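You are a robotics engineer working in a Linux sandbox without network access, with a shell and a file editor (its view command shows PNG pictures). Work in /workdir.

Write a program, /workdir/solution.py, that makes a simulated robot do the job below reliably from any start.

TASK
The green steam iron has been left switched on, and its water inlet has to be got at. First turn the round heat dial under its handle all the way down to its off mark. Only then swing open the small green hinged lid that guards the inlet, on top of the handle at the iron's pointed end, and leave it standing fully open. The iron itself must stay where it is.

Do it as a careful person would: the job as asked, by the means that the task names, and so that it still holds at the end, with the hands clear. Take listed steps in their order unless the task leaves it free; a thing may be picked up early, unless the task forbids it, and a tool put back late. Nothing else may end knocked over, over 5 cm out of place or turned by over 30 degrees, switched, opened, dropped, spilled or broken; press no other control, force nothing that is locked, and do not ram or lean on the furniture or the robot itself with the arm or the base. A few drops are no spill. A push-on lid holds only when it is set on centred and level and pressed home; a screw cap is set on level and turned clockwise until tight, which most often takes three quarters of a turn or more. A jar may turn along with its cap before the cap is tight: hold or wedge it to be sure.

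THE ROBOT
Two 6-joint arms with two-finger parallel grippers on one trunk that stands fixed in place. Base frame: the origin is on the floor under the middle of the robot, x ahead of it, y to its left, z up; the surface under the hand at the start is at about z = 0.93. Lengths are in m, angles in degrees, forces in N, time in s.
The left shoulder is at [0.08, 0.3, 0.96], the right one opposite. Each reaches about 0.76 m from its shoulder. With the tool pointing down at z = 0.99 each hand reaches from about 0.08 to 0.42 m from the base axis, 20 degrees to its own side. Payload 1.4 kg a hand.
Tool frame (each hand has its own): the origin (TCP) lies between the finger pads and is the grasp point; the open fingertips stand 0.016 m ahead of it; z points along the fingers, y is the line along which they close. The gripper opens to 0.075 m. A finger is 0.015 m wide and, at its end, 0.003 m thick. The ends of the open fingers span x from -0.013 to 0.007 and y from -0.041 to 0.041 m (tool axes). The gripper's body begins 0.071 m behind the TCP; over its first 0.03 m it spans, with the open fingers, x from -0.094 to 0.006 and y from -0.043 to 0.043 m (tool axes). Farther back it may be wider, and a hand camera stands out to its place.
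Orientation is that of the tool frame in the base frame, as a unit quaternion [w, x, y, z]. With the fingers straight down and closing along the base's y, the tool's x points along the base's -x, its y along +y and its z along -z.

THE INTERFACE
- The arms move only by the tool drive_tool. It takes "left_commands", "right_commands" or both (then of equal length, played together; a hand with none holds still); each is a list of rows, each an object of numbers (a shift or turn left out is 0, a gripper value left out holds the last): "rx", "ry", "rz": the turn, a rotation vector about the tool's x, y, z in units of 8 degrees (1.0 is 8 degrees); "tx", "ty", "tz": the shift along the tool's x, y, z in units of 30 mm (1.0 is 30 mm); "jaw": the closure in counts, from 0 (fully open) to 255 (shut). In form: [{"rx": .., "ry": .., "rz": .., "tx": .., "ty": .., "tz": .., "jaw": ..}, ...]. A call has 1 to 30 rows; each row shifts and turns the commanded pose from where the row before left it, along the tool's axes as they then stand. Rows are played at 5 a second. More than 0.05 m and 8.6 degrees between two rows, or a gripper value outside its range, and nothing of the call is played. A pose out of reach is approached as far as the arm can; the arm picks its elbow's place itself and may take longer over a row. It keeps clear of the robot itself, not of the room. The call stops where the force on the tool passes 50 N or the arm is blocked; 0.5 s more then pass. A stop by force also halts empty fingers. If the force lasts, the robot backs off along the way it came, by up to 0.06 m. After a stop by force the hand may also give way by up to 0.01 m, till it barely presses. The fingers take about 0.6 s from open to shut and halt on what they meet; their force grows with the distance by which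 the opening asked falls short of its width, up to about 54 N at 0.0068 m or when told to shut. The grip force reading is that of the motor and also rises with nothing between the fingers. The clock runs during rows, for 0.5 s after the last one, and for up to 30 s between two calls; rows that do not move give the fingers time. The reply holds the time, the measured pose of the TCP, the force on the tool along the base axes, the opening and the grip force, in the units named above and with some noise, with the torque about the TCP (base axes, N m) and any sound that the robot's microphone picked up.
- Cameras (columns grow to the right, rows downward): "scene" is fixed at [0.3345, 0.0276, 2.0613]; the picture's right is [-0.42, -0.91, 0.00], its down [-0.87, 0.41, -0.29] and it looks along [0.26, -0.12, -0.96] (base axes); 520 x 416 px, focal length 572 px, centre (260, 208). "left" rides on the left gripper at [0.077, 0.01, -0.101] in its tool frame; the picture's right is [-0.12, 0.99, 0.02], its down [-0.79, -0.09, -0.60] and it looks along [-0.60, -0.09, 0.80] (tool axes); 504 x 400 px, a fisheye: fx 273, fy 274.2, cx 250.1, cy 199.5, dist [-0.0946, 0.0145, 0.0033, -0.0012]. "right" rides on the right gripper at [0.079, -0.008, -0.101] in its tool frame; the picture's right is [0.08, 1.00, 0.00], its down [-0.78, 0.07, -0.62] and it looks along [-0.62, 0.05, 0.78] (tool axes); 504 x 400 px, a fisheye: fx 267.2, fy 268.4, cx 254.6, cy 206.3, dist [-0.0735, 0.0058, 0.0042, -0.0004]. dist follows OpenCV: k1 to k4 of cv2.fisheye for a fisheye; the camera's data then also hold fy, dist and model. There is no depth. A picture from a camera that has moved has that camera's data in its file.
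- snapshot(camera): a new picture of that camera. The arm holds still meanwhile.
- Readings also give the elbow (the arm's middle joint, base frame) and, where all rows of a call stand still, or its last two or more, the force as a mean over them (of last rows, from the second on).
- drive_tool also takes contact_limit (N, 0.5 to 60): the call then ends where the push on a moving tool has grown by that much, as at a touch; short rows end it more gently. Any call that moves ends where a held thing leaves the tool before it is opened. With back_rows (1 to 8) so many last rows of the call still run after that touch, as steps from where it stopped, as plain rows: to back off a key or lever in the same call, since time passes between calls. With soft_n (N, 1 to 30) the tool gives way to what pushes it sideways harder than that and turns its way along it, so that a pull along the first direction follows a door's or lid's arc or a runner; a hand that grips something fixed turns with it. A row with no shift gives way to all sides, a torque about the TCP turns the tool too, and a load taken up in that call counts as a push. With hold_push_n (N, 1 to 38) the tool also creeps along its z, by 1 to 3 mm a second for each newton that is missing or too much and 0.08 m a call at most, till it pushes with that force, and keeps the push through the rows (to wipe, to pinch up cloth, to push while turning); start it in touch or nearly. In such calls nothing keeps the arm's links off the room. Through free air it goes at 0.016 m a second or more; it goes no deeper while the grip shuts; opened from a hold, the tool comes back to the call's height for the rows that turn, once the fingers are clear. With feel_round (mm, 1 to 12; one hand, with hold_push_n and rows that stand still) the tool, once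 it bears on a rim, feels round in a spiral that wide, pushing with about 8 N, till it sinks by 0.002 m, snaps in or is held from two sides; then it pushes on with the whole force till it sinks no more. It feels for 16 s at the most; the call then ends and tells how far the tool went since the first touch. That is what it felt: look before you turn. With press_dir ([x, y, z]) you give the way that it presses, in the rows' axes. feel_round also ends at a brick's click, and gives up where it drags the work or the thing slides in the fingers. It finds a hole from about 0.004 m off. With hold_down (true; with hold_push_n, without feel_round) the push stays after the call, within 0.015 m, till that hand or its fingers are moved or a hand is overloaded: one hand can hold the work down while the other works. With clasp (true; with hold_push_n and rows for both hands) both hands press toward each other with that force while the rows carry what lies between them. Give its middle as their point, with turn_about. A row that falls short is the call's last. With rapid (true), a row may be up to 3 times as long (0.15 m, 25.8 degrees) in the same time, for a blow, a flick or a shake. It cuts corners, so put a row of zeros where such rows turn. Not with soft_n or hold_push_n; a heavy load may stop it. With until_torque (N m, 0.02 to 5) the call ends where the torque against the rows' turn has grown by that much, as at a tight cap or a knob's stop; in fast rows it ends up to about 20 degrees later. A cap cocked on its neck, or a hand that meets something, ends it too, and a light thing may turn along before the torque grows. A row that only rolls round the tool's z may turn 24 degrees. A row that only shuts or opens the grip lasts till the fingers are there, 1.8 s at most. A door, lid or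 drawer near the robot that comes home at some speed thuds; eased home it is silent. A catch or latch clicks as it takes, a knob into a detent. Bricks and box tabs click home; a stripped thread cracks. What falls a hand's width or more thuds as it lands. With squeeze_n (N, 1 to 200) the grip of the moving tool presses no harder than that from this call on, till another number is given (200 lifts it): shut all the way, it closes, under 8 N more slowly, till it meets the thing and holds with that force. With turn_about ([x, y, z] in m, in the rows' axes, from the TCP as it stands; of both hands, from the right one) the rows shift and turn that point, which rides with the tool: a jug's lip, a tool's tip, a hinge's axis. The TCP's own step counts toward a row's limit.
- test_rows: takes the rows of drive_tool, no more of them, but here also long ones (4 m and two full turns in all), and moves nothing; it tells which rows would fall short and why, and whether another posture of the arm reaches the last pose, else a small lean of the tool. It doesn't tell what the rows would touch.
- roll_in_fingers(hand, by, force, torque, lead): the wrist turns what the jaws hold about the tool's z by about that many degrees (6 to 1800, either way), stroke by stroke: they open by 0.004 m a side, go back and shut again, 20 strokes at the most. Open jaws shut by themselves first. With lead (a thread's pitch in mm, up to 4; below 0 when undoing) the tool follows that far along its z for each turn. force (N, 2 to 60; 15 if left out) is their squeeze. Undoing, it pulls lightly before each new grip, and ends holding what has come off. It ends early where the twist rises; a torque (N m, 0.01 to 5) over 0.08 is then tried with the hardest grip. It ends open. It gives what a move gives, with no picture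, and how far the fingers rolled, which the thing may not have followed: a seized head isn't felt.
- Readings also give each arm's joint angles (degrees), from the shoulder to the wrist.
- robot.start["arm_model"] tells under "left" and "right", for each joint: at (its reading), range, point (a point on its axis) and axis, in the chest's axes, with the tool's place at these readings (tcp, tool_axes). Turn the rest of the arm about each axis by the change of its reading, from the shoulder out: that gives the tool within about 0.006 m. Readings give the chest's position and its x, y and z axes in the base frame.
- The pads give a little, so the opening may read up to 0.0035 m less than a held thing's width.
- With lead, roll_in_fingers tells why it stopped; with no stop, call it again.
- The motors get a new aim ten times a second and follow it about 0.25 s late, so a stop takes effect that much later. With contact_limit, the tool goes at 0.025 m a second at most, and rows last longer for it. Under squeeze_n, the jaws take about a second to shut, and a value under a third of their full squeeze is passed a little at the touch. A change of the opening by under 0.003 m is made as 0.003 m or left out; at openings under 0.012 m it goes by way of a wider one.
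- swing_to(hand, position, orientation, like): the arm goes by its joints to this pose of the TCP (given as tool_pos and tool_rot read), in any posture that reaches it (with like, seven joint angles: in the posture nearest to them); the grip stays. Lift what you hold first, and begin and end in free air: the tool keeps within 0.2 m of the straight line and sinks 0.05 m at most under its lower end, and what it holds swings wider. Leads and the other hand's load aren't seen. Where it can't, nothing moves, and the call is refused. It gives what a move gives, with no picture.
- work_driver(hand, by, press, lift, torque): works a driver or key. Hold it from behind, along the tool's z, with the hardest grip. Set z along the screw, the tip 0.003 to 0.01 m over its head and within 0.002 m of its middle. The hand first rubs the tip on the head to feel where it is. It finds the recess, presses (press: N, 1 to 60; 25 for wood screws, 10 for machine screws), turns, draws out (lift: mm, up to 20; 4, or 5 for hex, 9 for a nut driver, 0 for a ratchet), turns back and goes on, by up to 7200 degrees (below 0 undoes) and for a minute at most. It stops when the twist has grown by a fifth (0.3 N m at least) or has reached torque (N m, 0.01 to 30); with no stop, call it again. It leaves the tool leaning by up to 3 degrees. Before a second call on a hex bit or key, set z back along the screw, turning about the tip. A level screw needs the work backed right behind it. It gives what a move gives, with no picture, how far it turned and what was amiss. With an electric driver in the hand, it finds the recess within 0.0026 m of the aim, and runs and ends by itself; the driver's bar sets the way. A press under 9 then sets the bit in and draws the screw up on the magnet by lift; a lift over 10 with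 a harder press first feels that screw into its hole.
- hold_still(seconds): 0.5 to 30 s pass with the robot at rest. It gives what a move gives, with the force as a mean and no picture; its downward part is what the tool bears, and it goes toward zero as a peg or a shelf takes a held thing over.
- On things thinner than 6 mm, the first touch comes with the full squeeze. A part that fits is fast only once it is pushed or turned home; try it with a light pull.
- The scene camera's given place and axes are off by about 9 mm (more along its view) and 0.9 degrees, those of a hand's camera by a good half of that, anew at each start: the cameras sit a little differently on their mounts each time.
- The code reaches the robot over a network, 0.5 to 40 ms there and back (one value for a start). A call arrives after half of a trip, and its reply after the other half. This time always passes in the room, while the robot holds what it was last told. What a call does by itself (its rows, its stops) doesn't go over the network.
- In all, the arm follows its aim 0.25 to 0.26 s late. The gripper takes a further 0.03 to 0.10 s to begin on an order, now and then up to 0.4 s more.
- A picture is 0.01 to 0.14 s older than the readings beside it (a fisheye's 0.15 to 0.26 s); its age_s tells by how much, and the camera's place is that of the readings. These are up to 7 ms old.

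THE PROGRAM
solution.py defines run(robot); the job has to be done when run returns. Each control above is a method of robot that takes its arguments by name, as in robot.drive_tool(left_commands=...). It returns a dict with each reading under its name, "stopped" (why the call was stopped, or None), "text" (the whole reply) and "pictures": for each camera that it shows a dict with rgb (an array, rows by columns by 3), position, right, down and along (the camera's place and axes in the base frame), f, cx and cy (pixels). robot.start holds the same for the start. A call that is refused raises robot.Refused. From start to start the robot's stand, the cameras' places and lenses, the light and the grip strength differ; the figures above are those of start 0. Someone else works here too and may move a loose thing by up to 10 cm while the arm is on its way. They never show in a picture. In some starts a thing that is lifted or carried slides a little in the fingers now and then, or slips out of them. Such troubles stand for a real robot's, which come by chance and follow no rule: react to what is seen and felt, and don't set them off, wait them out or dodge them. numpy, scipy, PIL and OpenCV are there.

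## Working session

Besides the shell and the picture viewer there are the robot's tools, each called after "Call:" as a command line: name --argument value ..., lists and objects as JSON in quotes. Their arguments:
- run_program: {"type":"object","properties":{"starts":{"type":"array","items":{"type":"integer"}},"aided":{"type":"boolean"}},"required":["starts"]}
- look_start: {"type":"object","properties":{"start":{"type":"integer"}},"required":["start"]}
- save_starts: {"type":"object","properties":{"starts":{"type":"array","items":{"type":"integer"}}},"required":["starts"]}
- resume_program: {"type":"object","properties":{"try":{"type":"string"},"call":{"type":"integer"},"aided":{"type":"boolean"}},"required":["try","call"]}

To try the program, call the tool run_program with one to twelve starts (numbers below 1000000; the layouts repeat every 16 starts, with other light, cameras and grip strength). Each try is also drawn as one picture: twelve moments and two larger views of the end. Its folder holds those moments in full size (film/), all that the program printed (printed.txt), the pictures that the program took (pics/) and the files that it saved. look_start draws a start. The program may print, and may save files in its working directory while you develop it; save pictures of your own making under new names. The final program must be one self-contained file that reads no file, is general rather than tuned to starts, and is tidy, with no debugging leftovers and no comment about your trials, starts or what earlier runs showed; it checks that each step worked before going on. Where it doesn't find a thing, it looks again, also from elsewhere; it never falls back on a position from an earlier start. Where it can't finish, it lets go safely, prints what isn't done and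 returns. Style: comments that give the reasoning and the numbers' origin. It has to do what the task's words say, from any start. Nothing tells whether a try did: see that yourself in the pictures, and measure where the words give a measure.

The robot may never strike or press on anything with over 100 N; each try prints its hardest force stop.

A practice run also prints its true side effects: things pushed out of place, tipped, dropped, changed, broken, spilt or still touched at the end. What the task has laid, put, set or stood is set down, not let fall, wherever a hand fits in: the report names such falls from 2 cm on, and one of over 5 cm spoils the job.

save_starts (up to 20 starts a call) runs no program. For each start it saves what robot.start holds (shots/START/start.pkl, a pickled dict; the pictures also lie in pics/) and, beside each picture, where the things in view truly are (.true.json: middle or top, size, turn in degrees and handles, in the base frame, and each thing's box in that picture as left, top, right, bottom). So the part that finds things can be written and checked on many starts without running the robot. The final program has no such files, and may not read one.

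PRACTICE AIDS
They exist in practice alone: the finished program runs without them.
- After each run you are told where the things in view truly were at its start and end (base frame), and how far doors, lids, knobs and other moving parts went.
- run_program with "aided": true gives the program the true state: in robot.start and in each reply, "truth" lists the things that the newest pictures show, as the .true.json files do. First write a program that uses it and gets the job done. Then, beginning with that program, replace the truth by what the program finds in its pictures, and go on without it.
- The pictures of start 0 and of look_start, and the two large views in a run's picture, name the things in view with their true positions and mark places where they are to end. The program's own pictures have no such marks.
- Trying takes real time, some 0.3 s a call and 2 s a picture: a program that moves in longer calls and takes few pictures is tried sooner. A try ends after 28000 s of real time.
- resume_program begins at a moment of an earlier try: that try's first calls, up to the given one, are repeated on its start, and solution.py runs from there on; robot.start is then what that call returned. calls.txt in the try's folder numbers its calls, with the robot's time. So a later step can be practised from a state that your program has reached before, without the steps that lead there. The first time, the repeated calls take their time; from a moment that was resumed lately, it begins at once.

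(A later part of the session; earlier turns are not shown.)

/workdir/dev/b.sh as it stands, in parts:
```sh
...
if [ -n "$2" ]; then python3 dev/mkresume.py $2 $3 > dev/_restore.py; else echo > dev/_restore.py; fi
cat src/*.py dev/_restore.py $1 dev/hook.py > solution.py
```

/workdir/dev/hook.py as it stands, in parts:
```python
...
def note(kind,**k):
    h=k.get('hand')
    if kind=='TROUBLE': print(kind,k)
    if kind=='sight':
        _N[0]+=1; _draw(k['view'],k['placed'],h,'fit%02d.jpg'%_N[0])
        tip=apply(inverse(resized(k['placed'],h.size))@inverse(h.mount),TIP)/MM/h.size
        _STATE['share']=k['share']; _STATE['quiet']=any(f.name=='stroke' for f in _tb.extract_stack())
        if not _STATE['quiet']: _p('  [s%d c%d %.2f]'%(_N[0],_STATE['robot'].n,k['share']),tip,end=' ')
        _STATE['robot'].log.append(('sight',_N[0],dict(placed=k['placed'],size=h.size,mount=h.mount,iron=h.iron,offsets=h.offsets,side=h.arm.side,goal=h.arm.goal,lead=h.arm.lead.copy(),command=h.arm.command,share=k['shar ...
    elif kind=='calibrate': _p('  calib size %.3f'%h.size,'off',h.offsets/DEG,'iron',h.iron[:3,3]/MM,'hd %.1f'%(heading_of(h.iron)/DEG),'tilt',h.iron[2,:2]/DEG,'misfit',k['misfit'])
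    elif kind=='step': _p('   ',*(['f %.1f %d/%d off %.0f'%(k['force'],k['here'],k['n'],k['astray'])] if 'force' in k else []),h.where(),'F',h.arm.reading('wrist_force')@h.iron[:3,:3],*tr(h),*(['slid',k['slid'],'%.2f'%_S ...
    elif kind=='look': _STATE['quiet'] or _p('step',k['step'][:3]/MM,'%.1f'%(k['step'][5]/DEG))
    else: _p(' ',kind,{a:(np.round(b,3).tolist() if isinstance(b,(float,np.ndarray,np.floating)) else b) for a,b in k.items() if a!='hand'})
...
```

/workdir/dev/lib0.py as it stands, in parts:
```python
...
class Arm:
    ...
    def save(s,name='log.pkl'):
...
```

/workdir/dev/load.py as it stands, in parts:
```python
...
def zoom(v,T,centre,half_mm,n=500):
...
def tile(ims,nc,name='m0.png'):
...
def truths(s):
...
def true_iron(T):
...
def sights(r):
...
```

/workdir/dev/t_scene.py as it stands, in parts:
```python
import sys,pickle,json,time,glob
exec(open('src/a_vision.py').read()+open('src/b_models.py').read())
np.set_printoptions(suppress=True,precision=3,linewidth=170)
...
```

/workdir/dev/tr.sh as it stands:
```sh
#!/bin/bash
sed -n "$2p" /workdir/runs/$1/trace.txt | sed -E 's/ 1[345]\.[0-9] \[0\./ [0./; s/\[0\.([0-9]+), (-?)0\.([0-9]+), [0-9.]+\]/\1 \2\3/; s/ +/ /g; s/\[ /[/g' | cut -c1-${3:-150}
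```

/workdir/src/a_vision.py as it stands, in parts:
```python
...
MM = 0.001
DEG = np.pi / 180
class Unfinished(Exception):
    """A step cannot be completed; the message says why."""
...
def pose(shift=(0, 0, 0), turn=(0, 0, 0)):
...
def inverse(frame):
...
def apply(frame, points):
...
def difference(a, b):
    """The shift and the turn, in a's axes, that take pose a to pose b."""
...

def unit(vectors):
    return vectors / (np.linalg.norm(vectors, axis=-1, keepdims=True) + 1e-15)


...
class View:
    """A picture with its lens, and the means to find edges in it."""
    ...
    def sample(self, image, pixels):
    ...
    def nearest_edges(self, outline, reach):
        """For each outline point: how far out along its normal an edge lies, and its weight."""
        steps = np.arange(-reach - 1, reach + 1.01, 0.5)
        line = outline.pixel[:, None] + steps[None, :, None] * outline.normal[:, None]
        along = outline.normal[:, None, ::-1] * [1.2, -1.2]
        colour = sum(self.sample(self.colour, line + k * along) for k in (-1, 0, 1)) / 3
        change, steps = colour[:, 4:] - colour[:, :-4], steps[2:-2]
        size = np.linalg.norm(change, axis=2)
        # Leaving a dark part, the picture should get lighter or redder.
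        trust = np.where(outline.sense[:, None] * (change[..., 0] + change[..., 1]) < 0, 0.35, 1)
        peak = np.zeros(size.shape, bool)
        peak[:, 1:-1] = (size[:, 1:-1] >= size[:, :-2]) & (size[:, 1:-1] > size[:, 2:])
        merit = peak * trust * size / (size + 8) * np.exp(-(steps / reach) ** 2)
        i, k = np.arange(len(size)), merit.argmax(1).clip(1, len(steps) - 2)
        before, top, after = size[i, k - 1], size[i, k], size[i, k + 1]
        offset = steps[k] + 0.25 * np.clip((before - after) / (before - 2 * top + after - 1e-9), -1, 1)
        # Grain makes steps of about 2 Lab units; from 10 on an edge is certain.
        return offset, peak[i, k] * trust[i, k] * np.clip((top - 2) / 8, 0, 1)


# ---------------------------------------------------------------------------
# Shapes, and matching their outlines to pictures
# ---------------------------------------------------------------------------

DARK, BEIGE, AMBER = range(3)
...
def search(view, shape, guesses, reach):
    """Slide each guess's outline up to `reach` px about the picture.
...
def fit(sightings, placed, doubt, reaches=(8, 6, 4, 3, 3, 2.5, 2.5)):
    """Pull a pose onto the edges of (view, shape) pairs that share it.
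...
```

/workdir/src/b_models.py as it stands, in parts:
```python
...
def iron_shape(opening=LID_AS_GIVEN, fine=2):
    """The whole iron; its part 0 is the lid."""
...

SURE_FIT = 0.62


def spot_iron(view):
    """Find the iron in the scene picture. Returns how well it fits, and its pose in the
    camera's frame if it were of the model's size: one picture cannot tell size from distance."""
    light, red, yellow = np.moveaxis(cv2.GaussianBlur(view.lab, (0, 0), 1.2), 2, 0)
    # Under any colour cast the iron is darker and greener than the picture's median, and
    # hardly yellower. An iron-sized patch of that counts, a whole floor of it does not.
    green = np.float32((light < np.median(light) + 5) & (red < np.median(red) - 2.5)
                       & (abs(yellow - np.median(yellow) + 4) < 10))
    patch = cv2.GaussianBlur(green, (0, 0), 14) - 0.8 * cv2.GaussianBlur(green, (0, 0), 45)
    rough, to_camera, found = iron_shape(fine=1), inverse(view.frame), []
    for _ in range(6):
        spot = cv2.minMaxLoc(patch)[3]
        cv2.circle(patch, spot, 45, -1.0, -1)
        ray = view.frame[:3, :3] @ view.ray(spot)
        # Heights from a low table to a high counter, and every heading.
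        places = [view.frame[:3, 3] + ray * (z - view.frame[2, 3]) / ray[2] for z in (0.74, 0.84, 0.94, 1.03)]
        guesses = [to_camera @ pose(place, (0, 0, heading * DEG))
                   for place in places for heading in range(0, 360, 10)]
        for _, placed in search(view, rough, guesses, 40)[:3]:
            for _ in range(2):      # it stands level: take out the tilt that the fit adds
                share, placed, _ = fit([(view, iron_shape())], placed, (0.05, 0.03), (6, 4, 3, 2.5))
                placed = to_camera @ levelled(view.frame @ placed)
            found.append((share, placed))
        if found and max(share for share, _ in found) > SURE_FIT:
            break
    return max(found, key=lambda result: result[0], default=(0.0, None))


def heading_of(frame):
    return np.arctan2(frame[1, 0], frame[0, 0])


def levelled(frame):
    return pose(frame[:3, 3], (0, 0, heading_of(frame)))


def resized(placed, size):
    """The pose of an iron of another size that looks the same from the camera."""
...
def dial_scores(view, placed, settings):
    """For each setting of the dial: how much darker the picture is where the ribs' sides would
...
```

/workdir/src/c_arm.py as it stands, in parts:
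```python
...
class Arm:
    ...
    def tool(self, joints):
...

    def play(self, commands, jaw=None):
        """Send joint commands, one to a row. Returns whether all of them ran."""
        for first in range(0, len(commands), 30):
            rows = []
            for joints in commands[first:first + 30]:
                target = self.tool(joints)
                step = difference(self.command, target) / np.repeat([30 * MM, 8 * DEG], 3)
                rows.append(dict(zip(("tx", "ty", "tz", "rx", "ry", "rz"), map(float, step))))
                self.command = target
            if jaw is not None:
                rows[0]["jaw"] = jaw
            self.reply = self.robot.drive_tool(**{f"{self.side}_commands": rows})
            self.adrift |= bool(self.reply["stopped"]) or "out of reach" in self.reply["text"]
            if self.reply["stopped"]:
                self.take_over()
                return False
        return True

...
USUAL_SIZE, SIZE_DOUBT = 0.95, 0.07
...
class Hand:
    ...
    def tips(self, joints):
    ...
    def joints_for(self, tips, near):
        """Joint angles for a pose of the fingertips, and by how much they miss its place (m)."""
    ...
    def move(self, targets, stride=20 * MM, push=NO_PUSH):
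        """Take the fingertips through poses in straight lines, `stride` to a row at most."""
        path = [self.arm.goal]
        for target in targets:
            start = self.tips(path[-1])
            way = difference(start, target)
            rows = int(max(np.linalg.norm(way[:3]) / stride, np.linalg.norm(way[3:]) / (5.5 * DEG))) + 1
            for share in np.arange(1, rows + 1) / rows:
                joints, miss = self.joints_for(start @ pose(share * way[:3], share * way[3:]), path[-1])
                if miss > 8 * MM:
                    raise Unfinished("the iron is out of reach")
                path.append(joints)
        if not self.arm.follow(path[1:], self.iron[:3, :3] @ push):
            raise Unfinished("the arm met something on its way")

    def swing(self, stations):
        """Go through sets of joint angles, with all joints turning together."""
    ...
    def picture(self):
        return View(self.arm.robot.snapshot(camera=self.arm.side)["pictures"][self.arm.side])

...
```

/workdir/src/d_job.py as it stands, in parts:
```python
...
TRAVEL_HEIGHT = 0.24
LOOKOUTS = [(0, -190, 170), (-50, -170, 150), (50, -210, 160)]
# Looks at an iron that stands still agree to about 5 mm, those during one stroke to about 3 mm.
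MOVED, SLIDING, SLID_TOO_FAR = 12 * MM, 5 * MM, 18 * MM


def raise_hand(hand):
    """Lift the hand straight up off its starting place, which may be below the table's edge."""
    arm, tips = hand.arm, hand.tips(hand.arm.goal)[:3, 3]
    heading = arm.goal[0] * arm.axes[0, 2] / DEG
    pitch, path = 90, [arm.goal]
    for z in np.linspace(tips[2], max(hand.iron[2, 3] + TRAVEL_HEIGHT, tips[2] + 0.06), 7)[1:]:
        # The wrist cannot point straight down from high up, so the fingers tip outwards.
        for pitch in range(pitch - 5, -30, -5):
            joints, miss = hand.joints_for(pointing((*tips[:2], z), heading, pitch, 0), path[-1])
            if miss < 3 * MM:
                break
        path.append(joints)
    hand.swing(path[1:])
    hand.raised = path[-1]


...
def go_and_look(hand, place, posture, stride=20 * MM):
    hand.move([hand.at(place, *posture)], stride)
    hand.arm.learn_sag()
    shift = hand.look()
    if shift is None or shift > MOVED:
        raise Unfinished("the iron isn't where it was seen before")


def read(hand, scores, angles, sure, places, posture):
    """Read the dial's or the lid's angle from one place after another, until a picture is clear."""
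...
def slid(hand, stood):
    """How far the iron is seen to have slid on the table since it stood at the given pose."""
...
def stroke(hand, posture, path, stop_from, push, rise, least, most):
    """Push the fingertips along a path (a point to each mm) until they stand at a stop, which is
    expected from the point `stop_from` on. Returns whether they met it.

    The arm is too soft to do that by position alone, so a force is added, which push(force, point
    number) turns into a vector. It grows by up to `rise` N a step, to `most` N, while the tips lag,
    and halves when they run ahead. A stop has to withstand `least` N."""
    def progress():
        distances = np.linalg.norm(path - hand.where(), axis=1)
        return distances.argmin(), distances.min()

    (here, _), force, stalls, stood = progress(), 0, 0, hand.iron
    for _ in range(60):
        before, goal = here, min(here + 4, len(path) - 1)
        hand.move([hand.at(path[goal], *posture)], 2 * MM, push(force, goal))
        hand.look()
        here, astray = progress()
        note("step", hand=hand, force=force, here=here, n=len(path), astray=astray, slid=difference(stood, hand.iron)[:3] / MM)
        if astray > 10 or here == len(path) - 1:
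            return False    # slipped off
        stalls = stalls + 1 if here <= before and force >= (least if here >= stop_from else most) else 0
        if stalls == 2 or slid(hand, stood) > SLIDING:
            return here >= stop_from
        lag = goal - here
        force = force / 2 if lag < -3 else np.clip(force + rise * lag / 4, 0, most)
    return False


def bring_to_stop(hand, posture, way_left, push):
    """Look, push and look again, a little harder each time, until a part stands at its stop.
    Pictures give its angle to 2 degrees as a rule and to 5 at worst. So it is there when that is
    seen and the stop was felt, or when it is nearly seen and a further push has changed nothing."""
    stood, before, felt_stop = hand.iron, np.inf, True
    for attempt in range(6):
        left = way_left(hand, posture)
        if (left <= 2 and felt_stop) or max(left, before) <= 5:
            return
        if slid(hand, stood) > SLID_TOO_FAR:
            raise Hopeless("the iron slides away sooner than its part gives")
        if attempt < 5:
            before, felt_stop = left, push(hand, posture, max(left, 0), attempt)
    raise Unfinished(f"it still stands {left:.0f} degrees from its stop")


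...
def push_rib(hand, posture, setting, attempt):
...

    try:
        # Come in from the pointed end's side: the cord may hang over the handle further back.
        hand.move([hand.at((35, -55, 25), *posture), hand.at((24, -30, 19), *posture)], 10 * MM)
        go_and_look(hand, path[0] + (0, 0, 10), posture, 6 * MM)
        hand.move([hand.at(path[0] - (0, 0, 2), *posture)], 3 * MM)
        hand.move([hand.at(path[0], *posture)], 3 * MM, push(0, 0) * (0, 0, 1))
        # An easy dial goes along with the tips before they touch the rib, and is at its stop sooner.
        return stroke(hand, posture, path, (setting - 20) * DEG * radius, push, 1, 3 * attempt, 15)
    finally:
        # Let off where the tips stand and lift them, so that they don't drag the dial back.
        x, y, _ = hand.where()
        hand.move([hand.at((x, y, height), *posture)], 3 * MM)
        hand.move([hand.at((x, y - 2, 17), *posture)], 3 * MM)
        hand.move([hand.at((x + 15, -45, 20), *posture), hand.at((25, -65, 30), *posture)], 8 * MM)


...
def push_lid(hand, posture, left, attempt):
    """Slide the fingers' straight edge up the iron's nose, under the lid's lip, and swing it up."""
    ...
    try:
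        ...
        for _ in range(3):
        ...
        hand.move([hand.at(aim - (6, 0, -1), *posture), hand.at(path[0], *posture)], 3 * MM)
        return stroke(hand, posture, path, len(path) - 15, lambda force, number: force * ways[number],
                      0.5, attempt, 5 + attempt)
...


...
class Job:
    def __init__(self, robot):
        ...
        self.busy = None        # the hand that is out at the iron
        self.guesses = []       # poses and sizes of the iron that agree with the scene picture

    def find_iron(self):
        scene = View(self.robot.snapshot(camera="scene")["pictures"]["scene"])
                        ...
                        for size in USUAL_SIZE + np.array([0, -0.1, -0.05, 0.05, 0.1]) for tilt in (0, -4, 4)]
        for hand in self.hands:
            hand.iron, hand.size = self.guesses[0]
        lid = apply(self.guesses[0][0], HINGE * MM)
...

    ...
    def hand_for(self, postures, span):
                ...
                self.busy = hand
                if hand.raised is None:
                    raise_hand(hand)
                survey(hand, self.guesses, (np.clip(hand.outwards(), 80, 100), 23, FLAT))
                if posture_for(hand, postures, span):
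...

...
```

```bash
cd /workdir && python - <<'E'
s=open('src/b_models.py').read()
a=s.index('SURE_FIT = '); b=s.index('def heading_of')
s=s[:a]+'''SURE_FIT = 0.62


def green_patches(view):
    """Pixels at which the iron may be, the likeliest first."""
    # Lay the picture out on a level plane at table height, a cell to a centimetre. Only a ring
    # round the robot counts, outside its own dark trunk and not far beyond its reach.
    x, y = np.mgrid[-100:101, -130:131] / 100
    pixels = view.pixels(apply(inverse(view.frame), np.dstack([x, y, 0 * x + 0.9])))
    from_trunk = np.hypot(x, np.maximum(abs(y) - 0.3, 0))
    seen = (view.sample(view.usable, pixels) > 0) & (from_trunk > 0.25) & (from_trunk < 1)
    if not seen.any():
        return
    light, red, yellow = np.moveaxis(view.sample(cv2.GaussianBlur(view.lab, (0, 0), 1.2), pixels), 2, 0)
    # Under any colour cast the iron is darker and greener than the picture's median, and
    # hardly yellower. An iron-sized patch of that counts, a whole floor of it does not.
    green = np.float32(seen & (light < np.median(light[seen]) + 5) & (red < np.median(red[seen]) - 2.5)
                       & (abs(yellow - np.median(yellow[seen]) + 4) < 10))
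    patch = cv2.GaussianBlur(green, (0, 0), 3) - 0.8 * cv2.GaussianBlur(green, (0, 0), 10) - ~seen
    for _ in range(10):
        column, row = cv2.minMaxLoc(patch)[3]
        cv2.circle(patch, (column, row), 10, -1.0, -1)
        yield pixels[row, column]


def spot_iron(view):
    """Find the iron in a picture from afar. Returns how well it fits, and its pose in the
    camera's frame if it were of the model's size: one picture cannot tell size from distance."""
    rough, fine, to_camera, found = iron_shape(fine=1), iron_shape(), inverse(view.frame), [(0.0, None)]
    for spot in green_patches(view):
        ray = view.frame[:3, :3] @ view.ray(spot)
        # Heights from a low table to a high counter, and every heading.
        places = [view.frame[:3, 3] + ray * (z - view.frame[2, 3]) / ray[2] for z in (0.74, 0.84, 0.94, 1.03)]
        guesses = [to_camera @ pose(place, (0, 0, heading * DEG))
                   for place in places for heading in range(0, 360, 10)]
        for _, placed in search(view, rough, guesses, 40)[:3]:
            for _ in range(2):      # it stands level: take out the tilt that the fit adds
                share, placed, _ = fit([(view, fine)], placed, (0.05, 0.03), (6, 4, 3, 2.5))
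                placed = to_camera @ levelled(view.frame @ placed)
            found.append((share, placed))
            note("spot", share=share, placed=placed)
        if max(share for share, _ in found) > SURE_FIT:
            break
    return max(found, key=lambda result: result[0])


'''+s[b:]
open('src/b_models.py','w').write(s)
s=open('dev/hook.py').read()
s=s.replace("    if kind=='TROUBLE'","    if kind=='spot': return\n    if kind=='TROUBLE'")
open('dev/hook.py','w').write(s)
E
cat > dev/t_patch.py <<'E'
exec(open('/workdir/dev/load.py').read())
import os
out=[]
for s in sorted(map(int,os.listdir('shots'))):
    S=pickle.load(open('shots/%d/start.pkl'%s,'rb')); v=View(S['pictures']['scene']); I,size=true_iron(truths(s))
    rank=-1
    for k,p in enumerate(green_patches(v)):
        ray=v.frame[:3,:3]@v.ray(p); P=v.frame[:3,3]+ray*(I[2,3]-0.02-v.frame[2,3])/ray[2]; q=apply(inverse(I),P)/MM
        if abs(q[0])<150 and abs(q[1])<80: rank=k; break
    out.append((s,rank,round(np.linalg.norm(p-v.pixels(apply(inverse(v.frame),I[:3,3]))))))
print([o for o in out if o[1]!=0 or o[2]>35], len(out))
E
python dev/t_patch.py
```

```text
[(1, 1, 40), (2, 3, 38), (4, 0, 43), (8, 2, 73), (10, 4, 35), (11, 2, 25), (12, 0, 44), (13, 0, 42), (15, 2, 67), (16, 3, 73), (19, 1, 33), (23, 2, 17), (39, 1, 18), (103, 1, 16), (135, 1, 16), (167, 4, 35), (199, 3, 6), (279, 0, 42), (295, 1, 19), (327, 1, 30), (402, 0, 39), (403, 0, 45), (404, 1, 37), (405, 0, 45), (408, 2, 31), (410, 1, 35), (412, 0, 43), (414, 0, 41), (416, 0, 37), (417, 1, 49), (418, 1, 45), (419, 2, 32), (420, 1, 25), (422, 1, 24), (424, 2, 25), (425, 1, 30), (426, 1, 26), (427, 1, 41), (429, 1, 33), (431, 1, 38), (433, 2, 39), (434, 1, 59), (435, 5, 40), (438, 2, 33), (440, 5, 67), (442, 1, 38), (443, 1, 67), (444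, 0, 39), (445, 5, 13), (448, 2, 49), (449, 2, 43), (450, 1, 53), (451, 0, 38), (452, 0, 48), (456, 0, 44), (457, 2, 37), (458, 1, 41), (461, 1, 35), (463, 0, 37)] 100
```

```bash
cd /workdir && cat > /tmp/v.py <<'E'
exec(open('/workdir/dev/load.py').read())
ims=[]
for s in (103,167,199,10,16,435,440,445,2,8):
    S=pickle.load(open('shots/%d/start.pkl'%s,'rb')); v=View(S['pictures']['scene'])
    light, red, yellow = np.moveaxis(cv2.GaussianBlur(v.lab, (0, 0), 1.2), 2, 0)
    g=(light < np.median(light) + 5) & (red < np.median(red) - 2.5) & (abs(yellow - np.median(yellow) + 4) < 10)
    a=cv2.resize(S['pictures']['scene']['rgb'][...,::-1],(320,240),interpolation=cv2.INTER_AREA)
    ims+=[a,cv2.resize(np.uint8(np.dstack([g,g,g]))*255,(320,240),interpolation=cv2.INTER_AREA)]
tile(ims,4)
E
python /tmp/v.py
```

```text
(no output)
```

View /workdir/m0.png

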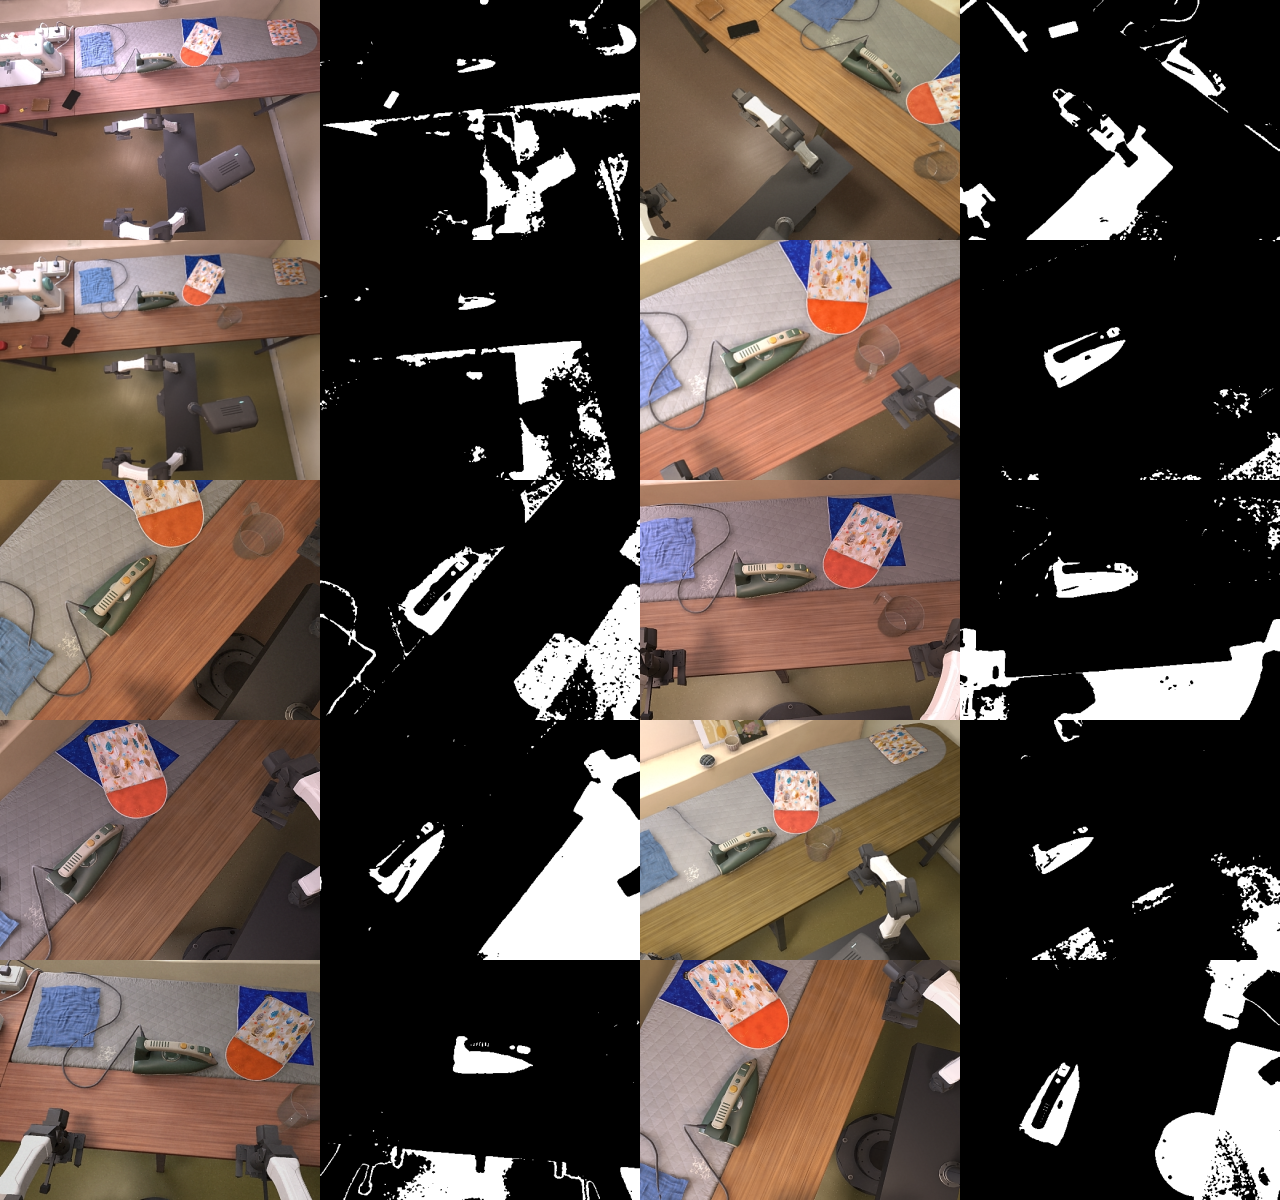

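```bash
cd /workdir && cat > /tmp/p.py <<'E'
exec(open('/workdir/dev/load.py').read())
import os,itertools
D=[]
x, y = np.mgrid[-100:101, -130:131] / 100
ft = np.hypot(x, np.maximum(abs(y) - 0.3, 0))
for s in sorted(map(int,os.listdir('shots'))):
    S=pickle.load(open('shots/%d/start.pkl'%s,'rb')); v=View(S['pictures']['scene']); I,size=true_iron(truths(s))
    pixels = v.pixels(apply(inverse(v.frame), np.dstack([x, y, 0 * x + 0.9])))
    seen = (v.sample(v.usable, pixels) > 0)
    lab=cv2.GaussianBlur(v.lab, (0, 0), 1.2)
    D.append((s,v,I,pixels,seen,v.sample(lab,pixels)-np.median(lab.reshape(-1,3),0)))
for s1,s2,k,top in itertools.product((4,5),(12,16),(1.3,1.8),(3,6,9)):
    R=[]
    for s,v,I,pixels,seen,lab in D:
        light,red,yellow=np.moveaxis(lab,2,0)
        g=np.float32((light<5)&(abs(yellow+4)<10))*np.clip((-red-2)/(top-2),0,1)
        patch=cv2.GaussianBlur(g,(0,0),s1)-k*cv2.GaussianBlur(g,(0,0),s2)-9*~(seen&(ft>.25)&(ft<1)); patch=np.float32(patch)
        rank=9;d=0
        for r in range(9):
            c,ro=cv2.minMaxLoc(patch)[3]; cv2.circle(patch,(c,ro),12,-9.,-1)
            ray=v.frame[:3,:3]@v.ray(pixels[ro,c]); P=v.frame[:3,3]+ray*(I[2,3]-v.frame[2,3])/ray[2]; q=apply(inverse(I),P)/MM
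            if abs(q[0])<150 and abs(q[1])<90: rank=r; d=np.hypot(*q[:2]); break
        R.append((rank,d))
    R=np.array(R); print(s1,s2,k,top,np.bincount(R[:,0].astype(int)),R[:,1].max().round(),np.median(R[:,1]).round())
E
python /tmp/p.py
```

```text
4 12 1.3 3 [86 12  2] 102.0 63.0
4 12 1.3 6 [97  2  1] 94.0 63.0
4 12 1.3 9 [100] 107.0 62.0
4 12 1.8 3 [84 14  2] 111.0 69.0
4 12 1.8 6 [95  4  1] 101.0 65.0
4 12 1.8 9 [100] 107.0 64.0
4 16 1.3 3 [89 10  0  1] 101.0 60.0
4 16 1.3 6 [97  2  1] 93.0 59.0
4 16 1.3 9 [100] 99.0 57.0
4 16 1.8 3 [94  4  2] 102.0 60.0
4 16 1.8 6 [97  2  1] 93.0 60.0
4 16 1.8 9 [100] 99.0 59.0
5 12 1.3 3 [88  9  2  1] 104.0 58.0
5 12 1.3 6 [97  2  1] 93.0 56.0
5 12 1.3 9 [100] 92.0 56.0
5 12 1.8 3 [84 14  2] 113.0 60.0
5 12 1.8 6 [94  5  1] 99.0 60.0
5 12 1.8 9 [100] 99.0 57.0
5 16 1.3 3 [87 11  1  1] 104.0 52.0
5 16 1.3 6 [98  2] 85.0 53.0
5 16 1.3 9 [100] 91.0 51.0
5 16 1.8 3 [94  6] 104.0 55.0
5 16 1.8 6 [97  3] 85.0 54.0
5 16 1.8 9 [100] 92.0 52.0
```

```bash
cd /workdir && python - <<'E'
s=open('src/b_models.py').read()
a=s.index('def green_patches'); b=s.index('def spot_iron')
s=s[:a]+'''def green_patches(view):
    """Pixels at which the iron may be, the likeliest first."""
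    # Under any colour cast the iron is darker than the picture's median, hardly yellower, and
    # greener by about 9 Lab units.
    lab = cv2.GaussianBlur(view.lab, (0, 0), 1.2) - np.median(view.lab[view.usable > 0], axis=0)
    green = (lab[..., 0] < 5) * (abs(lab[..., 2] + 4) < 10) * np.clip((-lab[..., 1] - 2) / 7, 0, 1)
    # Laid out at table height, a cell to a centimetre, an iron-sized patch of that counts and a
    # whole floor of it does not. Nor does the robot's dark trunk, or what is far beyond its reach.
    x, y = np.mgrid[-100:101, -130:131] / 100
    pixels = view.pixels(apply(inverse(view.frame), np.dstack([x, y, 0 * x + 0.9])))
    green = view.sample(np.float32(green), pixels)
    patch = cv2.GaussianBlur(green, (0, 0), 5) - 1.3 * cv2.GaussianBlur(green, (0, 0), 16)
    from_trunk = np.hypot(x, np.maximum(abs(y) - 0.3, 0))
    patch[(view.sample(view.usable, pixels) == 0) | (from_trunk < 0.25) | (from_trunk > 1)] = -2
    for _ in range(4):
        _, best, _, (column, row) = cv2.minMaxLoc(patch)
        if best > -2:
            yield pixels[row, column]
        cv2.circle(patch, (column, row), 12, -2.0, -1)


'''+s[b:]
s=s.replace('''        for _, placed in search(view, rough, guesses, 40)[:3]:''','''        reach = 0.11 * view.focal[0] / np.linalg.norm(places[2] - view.frame[:3, 3])
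        for _, placed in search(view, rough, guesses, reach)[:4]:''')
open('src/b_models.py','w').write(s)
E
cat > dev/t_spot.py <<'E'
exec(open('/workdir/dev/load.py').read())
import os
from multiprocessing import Pool
cv2.setNumThreads(1)
SURE_FIT=2
def one(s):
    global note
    S=pickle.load(open('shots/%d/start.pkl'%s,'rb')); v=View(S['pictures']['scene']); I,size=true_iron(truths(s)); F=[]
    note=lambda kind,share,placed: F.append((share,difference(I,v.frame@resized(placed,size))))
    t=time.time(); share,placed=spot_iron(v); d=difference(I,v.frame@resized(placed,size))
    wrong=[a for a,d in F if np.linalg.norm(d[:2])>0.1 or abs(d[5])>0.3]
    return s,share,max(wrong,default=0),*(d[:3]/MM),d[5]/DEG,time.time()-t
with Pool(2) as p: R=np.array(p.map(one,sorted(map(int,os.listdir('shots')))))
np.save('/tmp/spot.npy',R)
print(R[np.argsort(R[:,1])[:8]]); print(R[np.argsort(-R[:,2])[:5]]); print(R[np.argsort(-np.linalg.norm(R[:,3:6],axis=1))[:6]]); print(R.min(0),R.max(0))
E
OMP_NUM_THREADS=1 timeout 570 python dev/t_spot.py
```

```text
[[215.     0.77   0.55  13.33   9.47  -6.21  -0.43   1.98]
 [311.     0.81   0.52 -17.53  14.66 -20.8    0.08   2.04]
 [199.     0.81   0.5   -5.65  31.35  -7.46  -1.35   1.9 ]
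 [401.     0.82   0.41  -9.54   2.36   2.09  -0.62   2.32]
 [  9.     0.82   0.22  12.7   15.47 -18.72  -1.48   2.34]
 [ 39.     0.83   0.49   7.78  -5.12  -2.13  -0.59   1.97]
 [409.     0.83   0.16   2.97  30.79 -20.4   -0.33   2.17]
 [  3.     0.83   0.35   4.08  -1.91   7.87  -1.36   2.06]]
[[402.     0.94   0.66  -4.26  12.64   3.66   0.15   2.19]
 [231.     0.85   0.58 -12.7   19.15 -38.35  -1.39   1.92]
 [263.     0.88   0.57 -13.19  12.53 -34.52  -1.83   2.13]
 [327.     0.83   0.56  -2.92   2.75  -8.8   -0.5    2.12]
 [215.     0.77   0.55  13.33   9.47  -6.21  -0.43   1.98]]
[[ 87.     0.89   0.52  -3.17  46.59 -47.1   -2.46   1.92]
 [ 55.     0.87   0.5   20.9   42.95  -6.9   -1.     1.97]
 [447.     0.83   0.37   8.08  21.74 -40.32  -0.45   2.31]
 [231.     0.85   0.58 -12.7   19.15 -38.35  -1.39   1.92]
 [456.     0.89   0.38 -18.59  -7.79 -36.41   0.12   2.47]
 [263.     0.88   0.57 -13.19  12.53 -34.52  -1.83   2.13]]
[  0.     0.77   0.   -29.59 -21.29 -47.1   -2.46   1.9 ] [463.     0.94   0.66  25.16  46.59  20.92   0.91   2.63]
```

```bash
cd /workdir && dev/tr.sh 023_start26 10,36 130; echo; dev/tr.sh 023_start10 19,38 130
```

```text
 f 0.0 0/60 off 0 [1.5 -27.1 7.9] F [3. -3.6 8.1] 89.5 718 -054 slid [-1.2 0.6 1.6] 0.69
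 f 1.0 0/60 off 0 [1.3 -27. 7.7] F [3.2 -3.1 9.9] 89.3 718 -054 slid [-2.1 0.4 1.7] 0.69
 f 2.0 0/60 off 0 [1.1 -27. 7.8] F [4.2 -4.2 9.6] 88.6 718 -054 slid [-2.1 0.1 1.2] 0.69
 f 3.0 2/60 off 1 [-0.3 -26.5 7.8] F [4.2 -1. 11.4] 85.2 718 -054 slid [-2.5 -0.1 1.1] 0.72
 f 3.5 9/60 off 1 [-7.5 -26.9 7.9] F [3.1 -0.6 10.2] 68.8 718 -054 slid [-2.1 -0. 1.4] 0.71
 f 2.8 14/60 off 2 [-13.6 -26. 7.8] F [4.5 -5.1 10.5] 54.8 718 -054 slid [-1.6 0.3 1. ] 0.71
 f 2.5 22/60 off 5 [-21.7 -23.3 8. ] F [3.1 -5.1 9.4] 36.1 718 -054 slid [-0. 0.6 0.8] 0.76
 f 1.2 26/60 off 6 [-26. -19.5 8. ] F [2. -4.4 9.1] 22.2 718 -054 slid [0.2 1.2 1.2] 0.73
 f 1.2 30/60 off 6 [-28.6 -15.8 8. ] F [0.8 -6.4 9. ] 11.3 718 -054 slid [0.6 1.2 1.3] 0.74
 f 1.2 34/60 off 6 [-30.6 -11.6 8. ] F [1. -5.6 8.7] 0.0 718 -054 slid [0.7 1.4 1.1] 0.73
 f 1.2 35/60 off 5 [-30.4 -10.7 8. ] F [1.6 -10. 10.1] -0.0 718 -054 slid [0.7 1.9 1.5] 0.72
 f 2.0 36/60 off 5 [-30.3 -8.8 8.1] F [2.3 -11.1 11.8] -0.0 718 -054 slid [0.7 1.7 1.6] 0.72
 f 2.8 37/60 off 4 [-30.3 -7.4 8. ] F [0.1 -7. 11.1] -0.0 718 -054 slid [0.5 1.9 1.5] 0.73
 f 3.5 38/60 off 4 [-30.2 -6.7 8. ] F [1.4 -11. 12. ] -0.0 718 -054 slid [0.6 1.6 0.8] 0.73
 f 4.2 39/60 off 4 [-30.3 -5.3 8.2] F [1.4 -10.8 12.2] -0.0 718 -054 slid [0.6 1.6 0.7] 0.73
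 f 5.0 39/60 off 4 [-30.3 -5.2 8.1] F [0.5 -9.8 13.9] -0.0 718 -054 slid [0.7 1.7 0.9] 0.74
 f 6.0 40/60 off 4 [-30.3 -4.2 8.1] F [0. -9.8 14.9] -0.0 718 -054 slid [0.6 1.8 0.9] 0.73
 f 6.8 43/60 off 3 [-29.9 -1.3 8. ] F [0.3 -10.8 15.9] -0.0 718 -054 slid [0.7 1.8 0.9] 0.74
 f 7.0 43/60 off 3 [-29.8 -0.5 8.1] F [0.8 -13.5 16.6] -0.0 718 -054 slid [0.7 2.1 1. ] 0.74
 f 8.0 45/60 off 2 [-29.3 1.3 8.1] F [-0.1 -13.5 16.4] -0.0 718 -054 slid [0.8 2. 1.1] 0.74
 f 8.5 46/60 off 2 [-29.2 2.7 7.9] F [-1.1 -13.2 17.6] -0.0 718 -054 slid [1. 2. 1.4] 0.74
 f 9.2 47/60 off 2 [-28.8 3.6 8.1] F [-2.1 -13.4 17.9] -0.0 718 -054 slid [1.2 2.3 1.4] 0.72
 f 10.0 47/60 off 2 [-28.9 3.6 8. ] F [-3. -13.2 18. ] -0.0 718 -054 slid [1.4 2.5 1.3] 0.72
 f 11.0 47/60 off 2 [-28.9 3.7 8. ] F [-2. -16.9 17.5] -0.0 718 -054 slid [1.6 2.8 1.1] 0.71
 [s31 c74 0.71] [35.6 -66. 58.3] step [-0.5 -2. -0.5] 0.1
 read {'angle': np.int64(0), 'score': 0.286, 'truth': [0.0, 14.8]}
 posture {'side': 'right', 'posture': (70, 15, 90)}

 f 9.0 2/60 off 0 [-0.6 -26.7 7.8] F [9.4 -4.3 16.3] 89.2 718 -054 slid [-3.8 -0.4 2.7] 0.80
 f 10.0 2/60 off 0 [-0.7 -26.7 7.7] F [11.6 -4.3 16.3] 89.0 718 -054 slid [-4.3 -0.4 2.5] 0.78
 f 11.0 4/60 off 1 [-3. -26.1 7.8] F [11.3 -4.4 16.7] 84.7 718 -054 slid [-4. -0.6 2.4] 0.80
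 f 11.5 9/60 off 1 [-7.4 -24.7 7.8] F [10.6 -2. 15.9] 77.0 718 -054 slid [-3.8 -0.5 2.4] 0.77
 f 11.2 13/60 off 1 [-11.1 -23.7 7.8] F [10.6 -4.9 16.9] 71.2 718 -054 slid [-3.6 -0.5 2. ] 0.81
 f 11.2 20/60 off 0 [-17.1 -21.3 7.8] F [10.3 -6. 15.3] 62.4 718 -054 slid [-3.3 -0.3 1.8] 0.86
 f 10.5 26/60 off 1 [-21.3 -17.1 7.8] F [6.3 -7.2 16.1] 51.9 718 -054 slid [-2.8 0.1 1.7] 0.81
 f 10.0 32/60 off 0 [-24.1 -11.5 7.8] F [5.3 -9.2 15.9] 40.9 718 -054 slid [-1.9 0.5 1.5] 0.82
 f 9.5 36/60 off 1 [-25.2 -7.1 7.7] F [3.5 -10.1 15.9] 32.8 718 -054 slid [-1.4 0.8 1.2] 0.81
 f 9.5 38/60 off 1 [-25.5 -5.9 7.8] F [4.2 -16.5 17.2] 30.2 718 -054 slid [-1. 1.4 1. ] 0.83
 f 10.0 38/60 off 1 [-25.7 -5.2 7.6] F [1.7 -15. 18.5] 28.4 718 -054 slid [-1. 1.5 0.8] 0.84
 f 11.0 39/60 off 1 [-25.8 -4.7 7.7] F [1.3 -15.3 18.3] 27.1 718 -054 slid [-0.6 1.6 0.7] 0.80
 f 11.8 40/60 off 1 [-25.9 -3.2 7.7] F [1.3 -16. 18.4] 23.2 718 -054 slid [-0.6 1.7 0.7] 0.85
 f 12.5 42/60 off 1 [-25.8 -1.9 7.8] F [0.5 -13.7 17.8] 19.9 718 -054 slid [-0.1 1.7 0.6] 0.81
 f 13.0 47/60 off 2 [-24.7 2.6 7.7] F [-0.7 -14.9 17. ] 7.4 718 -054 slid [0.2 2. 0.5] 0.84
 f 12.8 50/60 off 3 [-23.4 5.4 7.7] F [-0.3 -19.4 19.2] -0.0 718 -054 slid [0.3 2.2 0.5] 0.87
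 f 13.0 50/60 off 3 [-23.4 5.4 7.6] F [0.3 -20.7 19.9] -0.0 718 -054 slid [0.5 2.4 0.4] 0.85
 f 14.0 50/60 off 3 [-23.5 5.4 7.6] F [-0.5 -23.6 19.7] -0.0 718 -054 slid [0.8 2.8 0.3] 0.84
 [s34 c80 0.83] [36.8 -68.5 56.7] step [-0.1 -2.4 0.2] -0.1
 read {'angle': np.int64(1), 'score': 0.298, 'truth': [0.0, 14.7]}
```

```bash
cd /workdir && cat > /tmp/d.py <<'E'
exec(open('/workdir/dev/load.py').read())
A=np.arange(-12,70); ims=[]
for s in (4,10,12,26,100,101,102,105):
    out=[]
    for k,v,o,t in sights('023_start%d'%s):
        if o['push'][2]<-3 and t[0]<35:
            sc=dial_scores(v,o['placed'],A); out.append('%.0f:%d(%.2f)'%(t[0],A[sc.argmax()],sc.max())); last=(v,o['placed'])
    print(s,*out); ims.append(zoom(*last,(0,0,5),55,320)[0])
tile(ims,4)
E
python /tmp/d.py
```

```text
4 30:-12(0.00) 25:-12(0.00) 16:-12(0.00) -0:-12(0.00) -0:-12(0.00) -0:-12(0.00)
10 33:-12(0.00) 30:-12(0.00) 28:-12(0.00) 27:-12(0.00) 23:-12(0.00) 20:-12(0.00) 7:-12(0.00) -0:-12(0.00) -0:-12(0.00) -0:-12(0.00)
12 32:-12(0.00) 21:-12(0.00) 12:-12(0.00) 2:-12(0.00) -0:-12(0.00) -0:-12(0.00) -0:-12(0.00) -0:-12(0.00) -0:-12(0.00) -0:-12(0.00) -0:-12(0.00)
26 22:-12(0.00) 11:-12(0.00) -0:-12(0.00) -0:-12(0.00) -0:-12(0.00) -0:-12(0.00) -0:-12(0.00) -0:-12(0.00) -0:-12(0.00) -0:-12(0.00) -0:-12(0.00) -0:-12(0.00) -0:-12(0.00) -0:-12(0.00) -0:-12(0.00) -0:-12(0.00) -0:-12(0.00)
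100 33:-8(0.00) 20:-12(0.00) 7:-12(0.00) -0:-12(0.00) -0:-12(0.00) -0:-12(0.00) -0:-12(0.00) -0:-12(0.00) -0:-12(0.00) -0:-12(0.00) -0:-12(0.00) -0:-12(0.00) -0:-12(0.00)
101 30:-12(0.00) 24:-12(0.00) 16:-12(0.00) 3:-12(0.00) -0:-12(0.00) -0:-12(0.00) -0:-12(0.00) -0:-12(0.00) -0:-12(0.00)
102 32:-12(0.00) 27:-12(0.00) 22:-12(0.00) 18:-12(0.00) 15:-12(0.00) 11:-12(0.00) 0:-12(0.00) -0:-12(0.00) -0:-12(0.00)
105 26:-12(0.00) 20:-12(0.00) 13:-12(0.00) 2:-12(0.00) -0:-12(0.00) -0:-12(0.00) -0:-12(0.00) -0:-12(0.00)
```

View /workdir/m0.png

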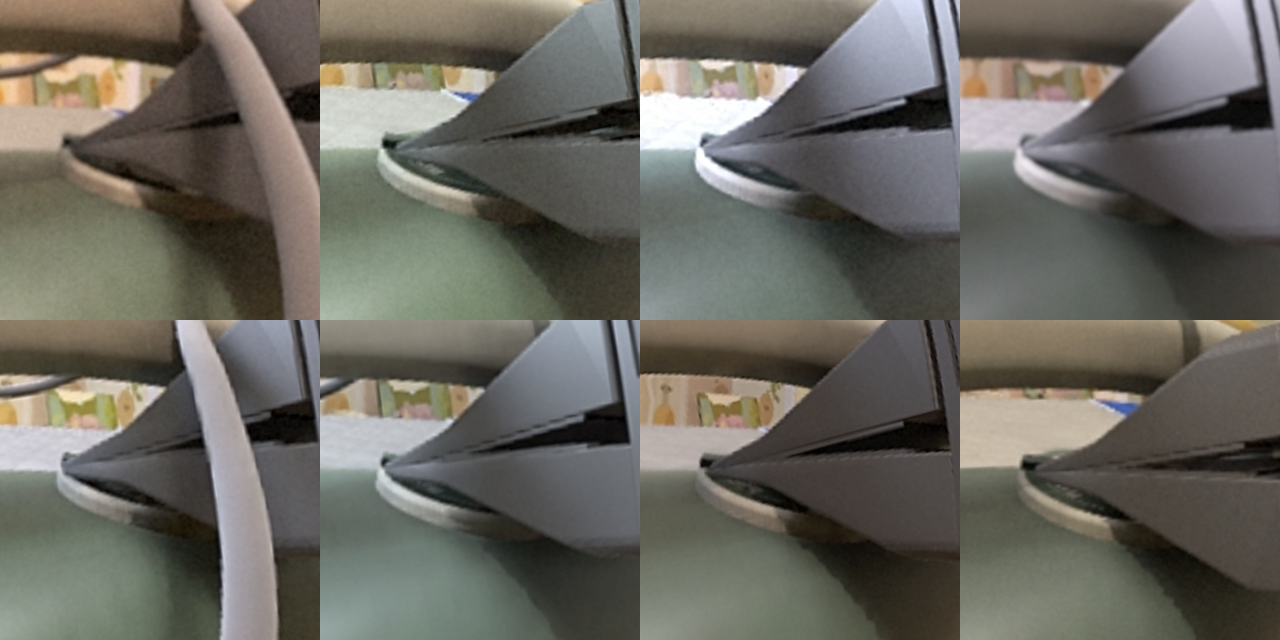

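```bash
cd /workdir && python - <<'E'
s=open('src/d_job.py').read()
def rep(a,b):
    global s
    assert s.count(a)==1,a
    s=s.replace(a,b)
rep('''    and halves when they run ahead. A stop has to withstand `least` N."""''','''    and halves when they run ahead. At the stop they stall under `least` N or more, or only creep
    on under 2 N more than the way there has needed."""''')
rep("    (here, _), force, stalls, stood = progress(), 0, 0, hand.iron\n","    (here, _), force, needed, stalls, stood = progress(), 0, least, 0, hand.iron\n")
rep('''        stalls = stalls + 1 if here <= before and force >= (least if here >= stop_from else most) else 0
        if stalls == 2 or slid(hand, stood) > SLIDING:
''','''        if before < stop_from:
            needed = max(needed, force)
        stalls = stalls + 1 if here <= before and force >= (least if here >= stop_from else most) else 0
        # To the camera, the arm's unread give looks like sliding of up to 0.4 mm for each newton.
        sliding = slid(hand, stood) > (4 + 0.4 * np.linalg.norm(hand.arm.push)) * MM
        if stalls == 2 or force > needed + 2 or sliding:
''')
rep('''# Looks at an iron that stands still agree to about 5 mm, those during one stroke to about 3 mm.
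MOVED, SLIDING, SLID_TOO_FAR = 12 * MM, 5 * MM, 18 * MM
''','''# Looks at an iron that stands still agree to 5 mm, or to 10 mm if the arm is loaded in one of them.
MOVED = 18 * MM
''')
rep("> SLID_TOO_FAR:","> MOVED:")
rep("push, 1, 3 * attempt, 15)","push, 1, min(4 * attempt, 12), 15)")
rep("len(path) - 15, lambda","len(path) - 21, lambda")
rep('''def raise_hand(hand):
    """Lift the hand straight up off its starting place, which may be below the table's edge."""
''','''def raise_hand(hand, work_height):
    """Lift the hand straight up off its starting place, which may be below the table's edge."""
    if hand.raised is not None:
        return
''')
rep("max(hand.iron[2, 3] + TRAVEL_HEIGHT,","max(work_height + TRAVEL_HEIGHT,")
rep('''                if hand.raised is None:
                    raise_hand(hand)
''','''                raise_hand(hand, hand.iron[2, 3])
''')
a=s.index("    def find_iron(self):"); b=s.index("        for hand in self.hands:\n            hand.iron, hand.size")
s=s[:a]+'''    def views(self):
        """The scene camera's picture; then the hands' own, all round from up near the trunk; then
        the scene camera's again, in case an arm was in its way."""
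        yield take_view(self.robot, "scene")
        for hand in self.hands:
            raise_hand(hand, hand.arm.pivots[0, 2])
            to_own_side = np.sign(hand.arm.pivots[0, 1]) * hand.arm.axes[0, 2]
            around = []
            for heading in (-25, 25, 75):
                hand.swing([np.r_[heading * DEG * to_own_side, hand.raised[1:]]])
                around.append(hand.picture())
            hand.swing([hand.raised])
            yield from around
        yield take_view(self.robot, "scene")

    def find_iron(self):
        for view in self.views():
            placed = spot_iron(view)
            if placed is not None:
                break
        else:
            raise Unfinished("no camera shows the iron")
        # The tilts stand for the hand's own error, which isn't known yet.
        self.guesses = [(view.frame @ resized(placed, size) @ pose(turn=(0, tilt * DEG, 0)), size)
                        for size in USUAL_SIZE + np.array([0, -0.1, -0.05, 0.05, 0.1]) for tilt in (0, -4, 4)]
'''+s[b:]
rep("that agree with the scene picture","that agree with the picture from afar")
open('src/d_job.py','w').write(s)

s=open('src/c_arm.py').read()
rep('''        return View(self.arm.robot.snapshot(camera=self.arm.side)["pictures"][self.arm.side])''','''        return take_view(self.arm.robot, self.arm.side)''')
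a=s.index("    def play(self"); b=s.index("            self.adrift |= ")
s=s[:a]+'''    def play(self, commands, jaw=None):
        """Send joint commands, as a rule one to a row. Returns whether all of them ran."""
        rows = []
        for joints in commands:
            for target in steps_between(self.command, self.tool(joints), 45 * MM, 8 * DEG):
                step = difference(self.command, target) / np.repeat([30 * MM, 8 * DEG], 3)
                rows.append(dict(zip(("tx", "ty", "tz", "rx", "ry", "rz"), map(float, step))))
                self.command = target
        if jaw is not None:
            rows[0]["jaw"] = jaw
        for first in range(0, len(rows), 30):
            self.reply = self.robot.drive_tool(**{f"{self.side}_commands": rows[first:first + 30]})
'''+s[b:]
rep('''            start = self.tips(path[-1])
            way = difference(start, target)
            rows = int(max(np.linalg.norm(way[:3]) / stride, np.linalg.norm(way[3:]) / (5.5 * DEG))) + 1
            for share in np.arange(1, rows + 1) / rows:
                joints, miss = self.joints_for(start @ pose(share * way[:3], share * way[3:]), path[-1])
''','''            for tips in steps_between(self.tips(path[-1]), target, stride, 5.5 * DEG):
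                joints, miss = self.joints_for(tips, path[-1])
''')
open('src/c_arm.py','w').write(s)

s=open('src/a_vision.py').read()
rep('''def unit(vectors):''','''def steps_between(a, b, stride, turn):
    """Poses on the straight way from a to b, no more than a stride and a turn apart."""
    way = difference(a, b)
    count = int(max(np.linalg.norm(way[:3]) / stride, np.linalg.norm(way[3:]) / turn)) + 1
    return [a @ pose(share * way[:3], share * way[3:]) for share in np.arange(1, count + 1) / count]


def unit(vectors):''')
rep('''        return offset, peak[i, k] * trust[i, k] * np.clip((top - 2) / 8, 0, 1)

''','''        return offset, peak[i, k] * trust[i, k] * np.clip((top - 2) / 8, 0, 1)


def take_view(robot, camera):
    return View(robot.snapshot(camera=camera)["pictures"][camera])

''')
open('src/a_vision.py','w').write(s)

s=open('src/b_models.py').read()
rep("SURE_FIT = 0.62\n\n\n","")
rep('''    """Find the iron in a picture from afar. Returns how well it fits, and its pose in the
    camera's frame if it were of the model's size: one picture cannot tell size from distance."""
    rough, fine, to_camera, found = iron_shape(fine=1), iron_shape(), inverse(view.frame), [(0.0, None)]
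''','''    """Find the iron in a picture from afar. Returns None, or its pose in the camera's frame if it
    were of the model's size: one picture cannot tell size from distance."""
    rough, fine, to_camera = iron_shape(fine=1), iron_shape(), inverse(view.frame)
    # On the iron at least three quarters of the outline lie on edges, elsewhere about half at best.
    best, found = 0.62, None
''')
rep('''            found.append((share, placed))
            note("spot", share=share, placed=placed)
        if max(share for share, _ in found) > SURE_FIT:
            break
    return max(found, key=lambda result: result[0])
''','''            note("spot", share=share, placed=placed)
            if share > best:
                best, found = share, placed
    note("scene", share=best)
    return found
''')
open('src/b_models.py','w').write(s)
E
cat > dev/e_noscene.py <<'E'

_tv=take_view
def take_view(robot,camera):
    v=_tv(robot,camera)
    if camera=='scene': v.lab[:]=v.lab.mean((0,1)); v.colour[:]=0
    return v
E
cat src/*.py dev/e_noscene.py dev/hook.py > solution.py; python -c "import solution"
```

```text
(no output)
```

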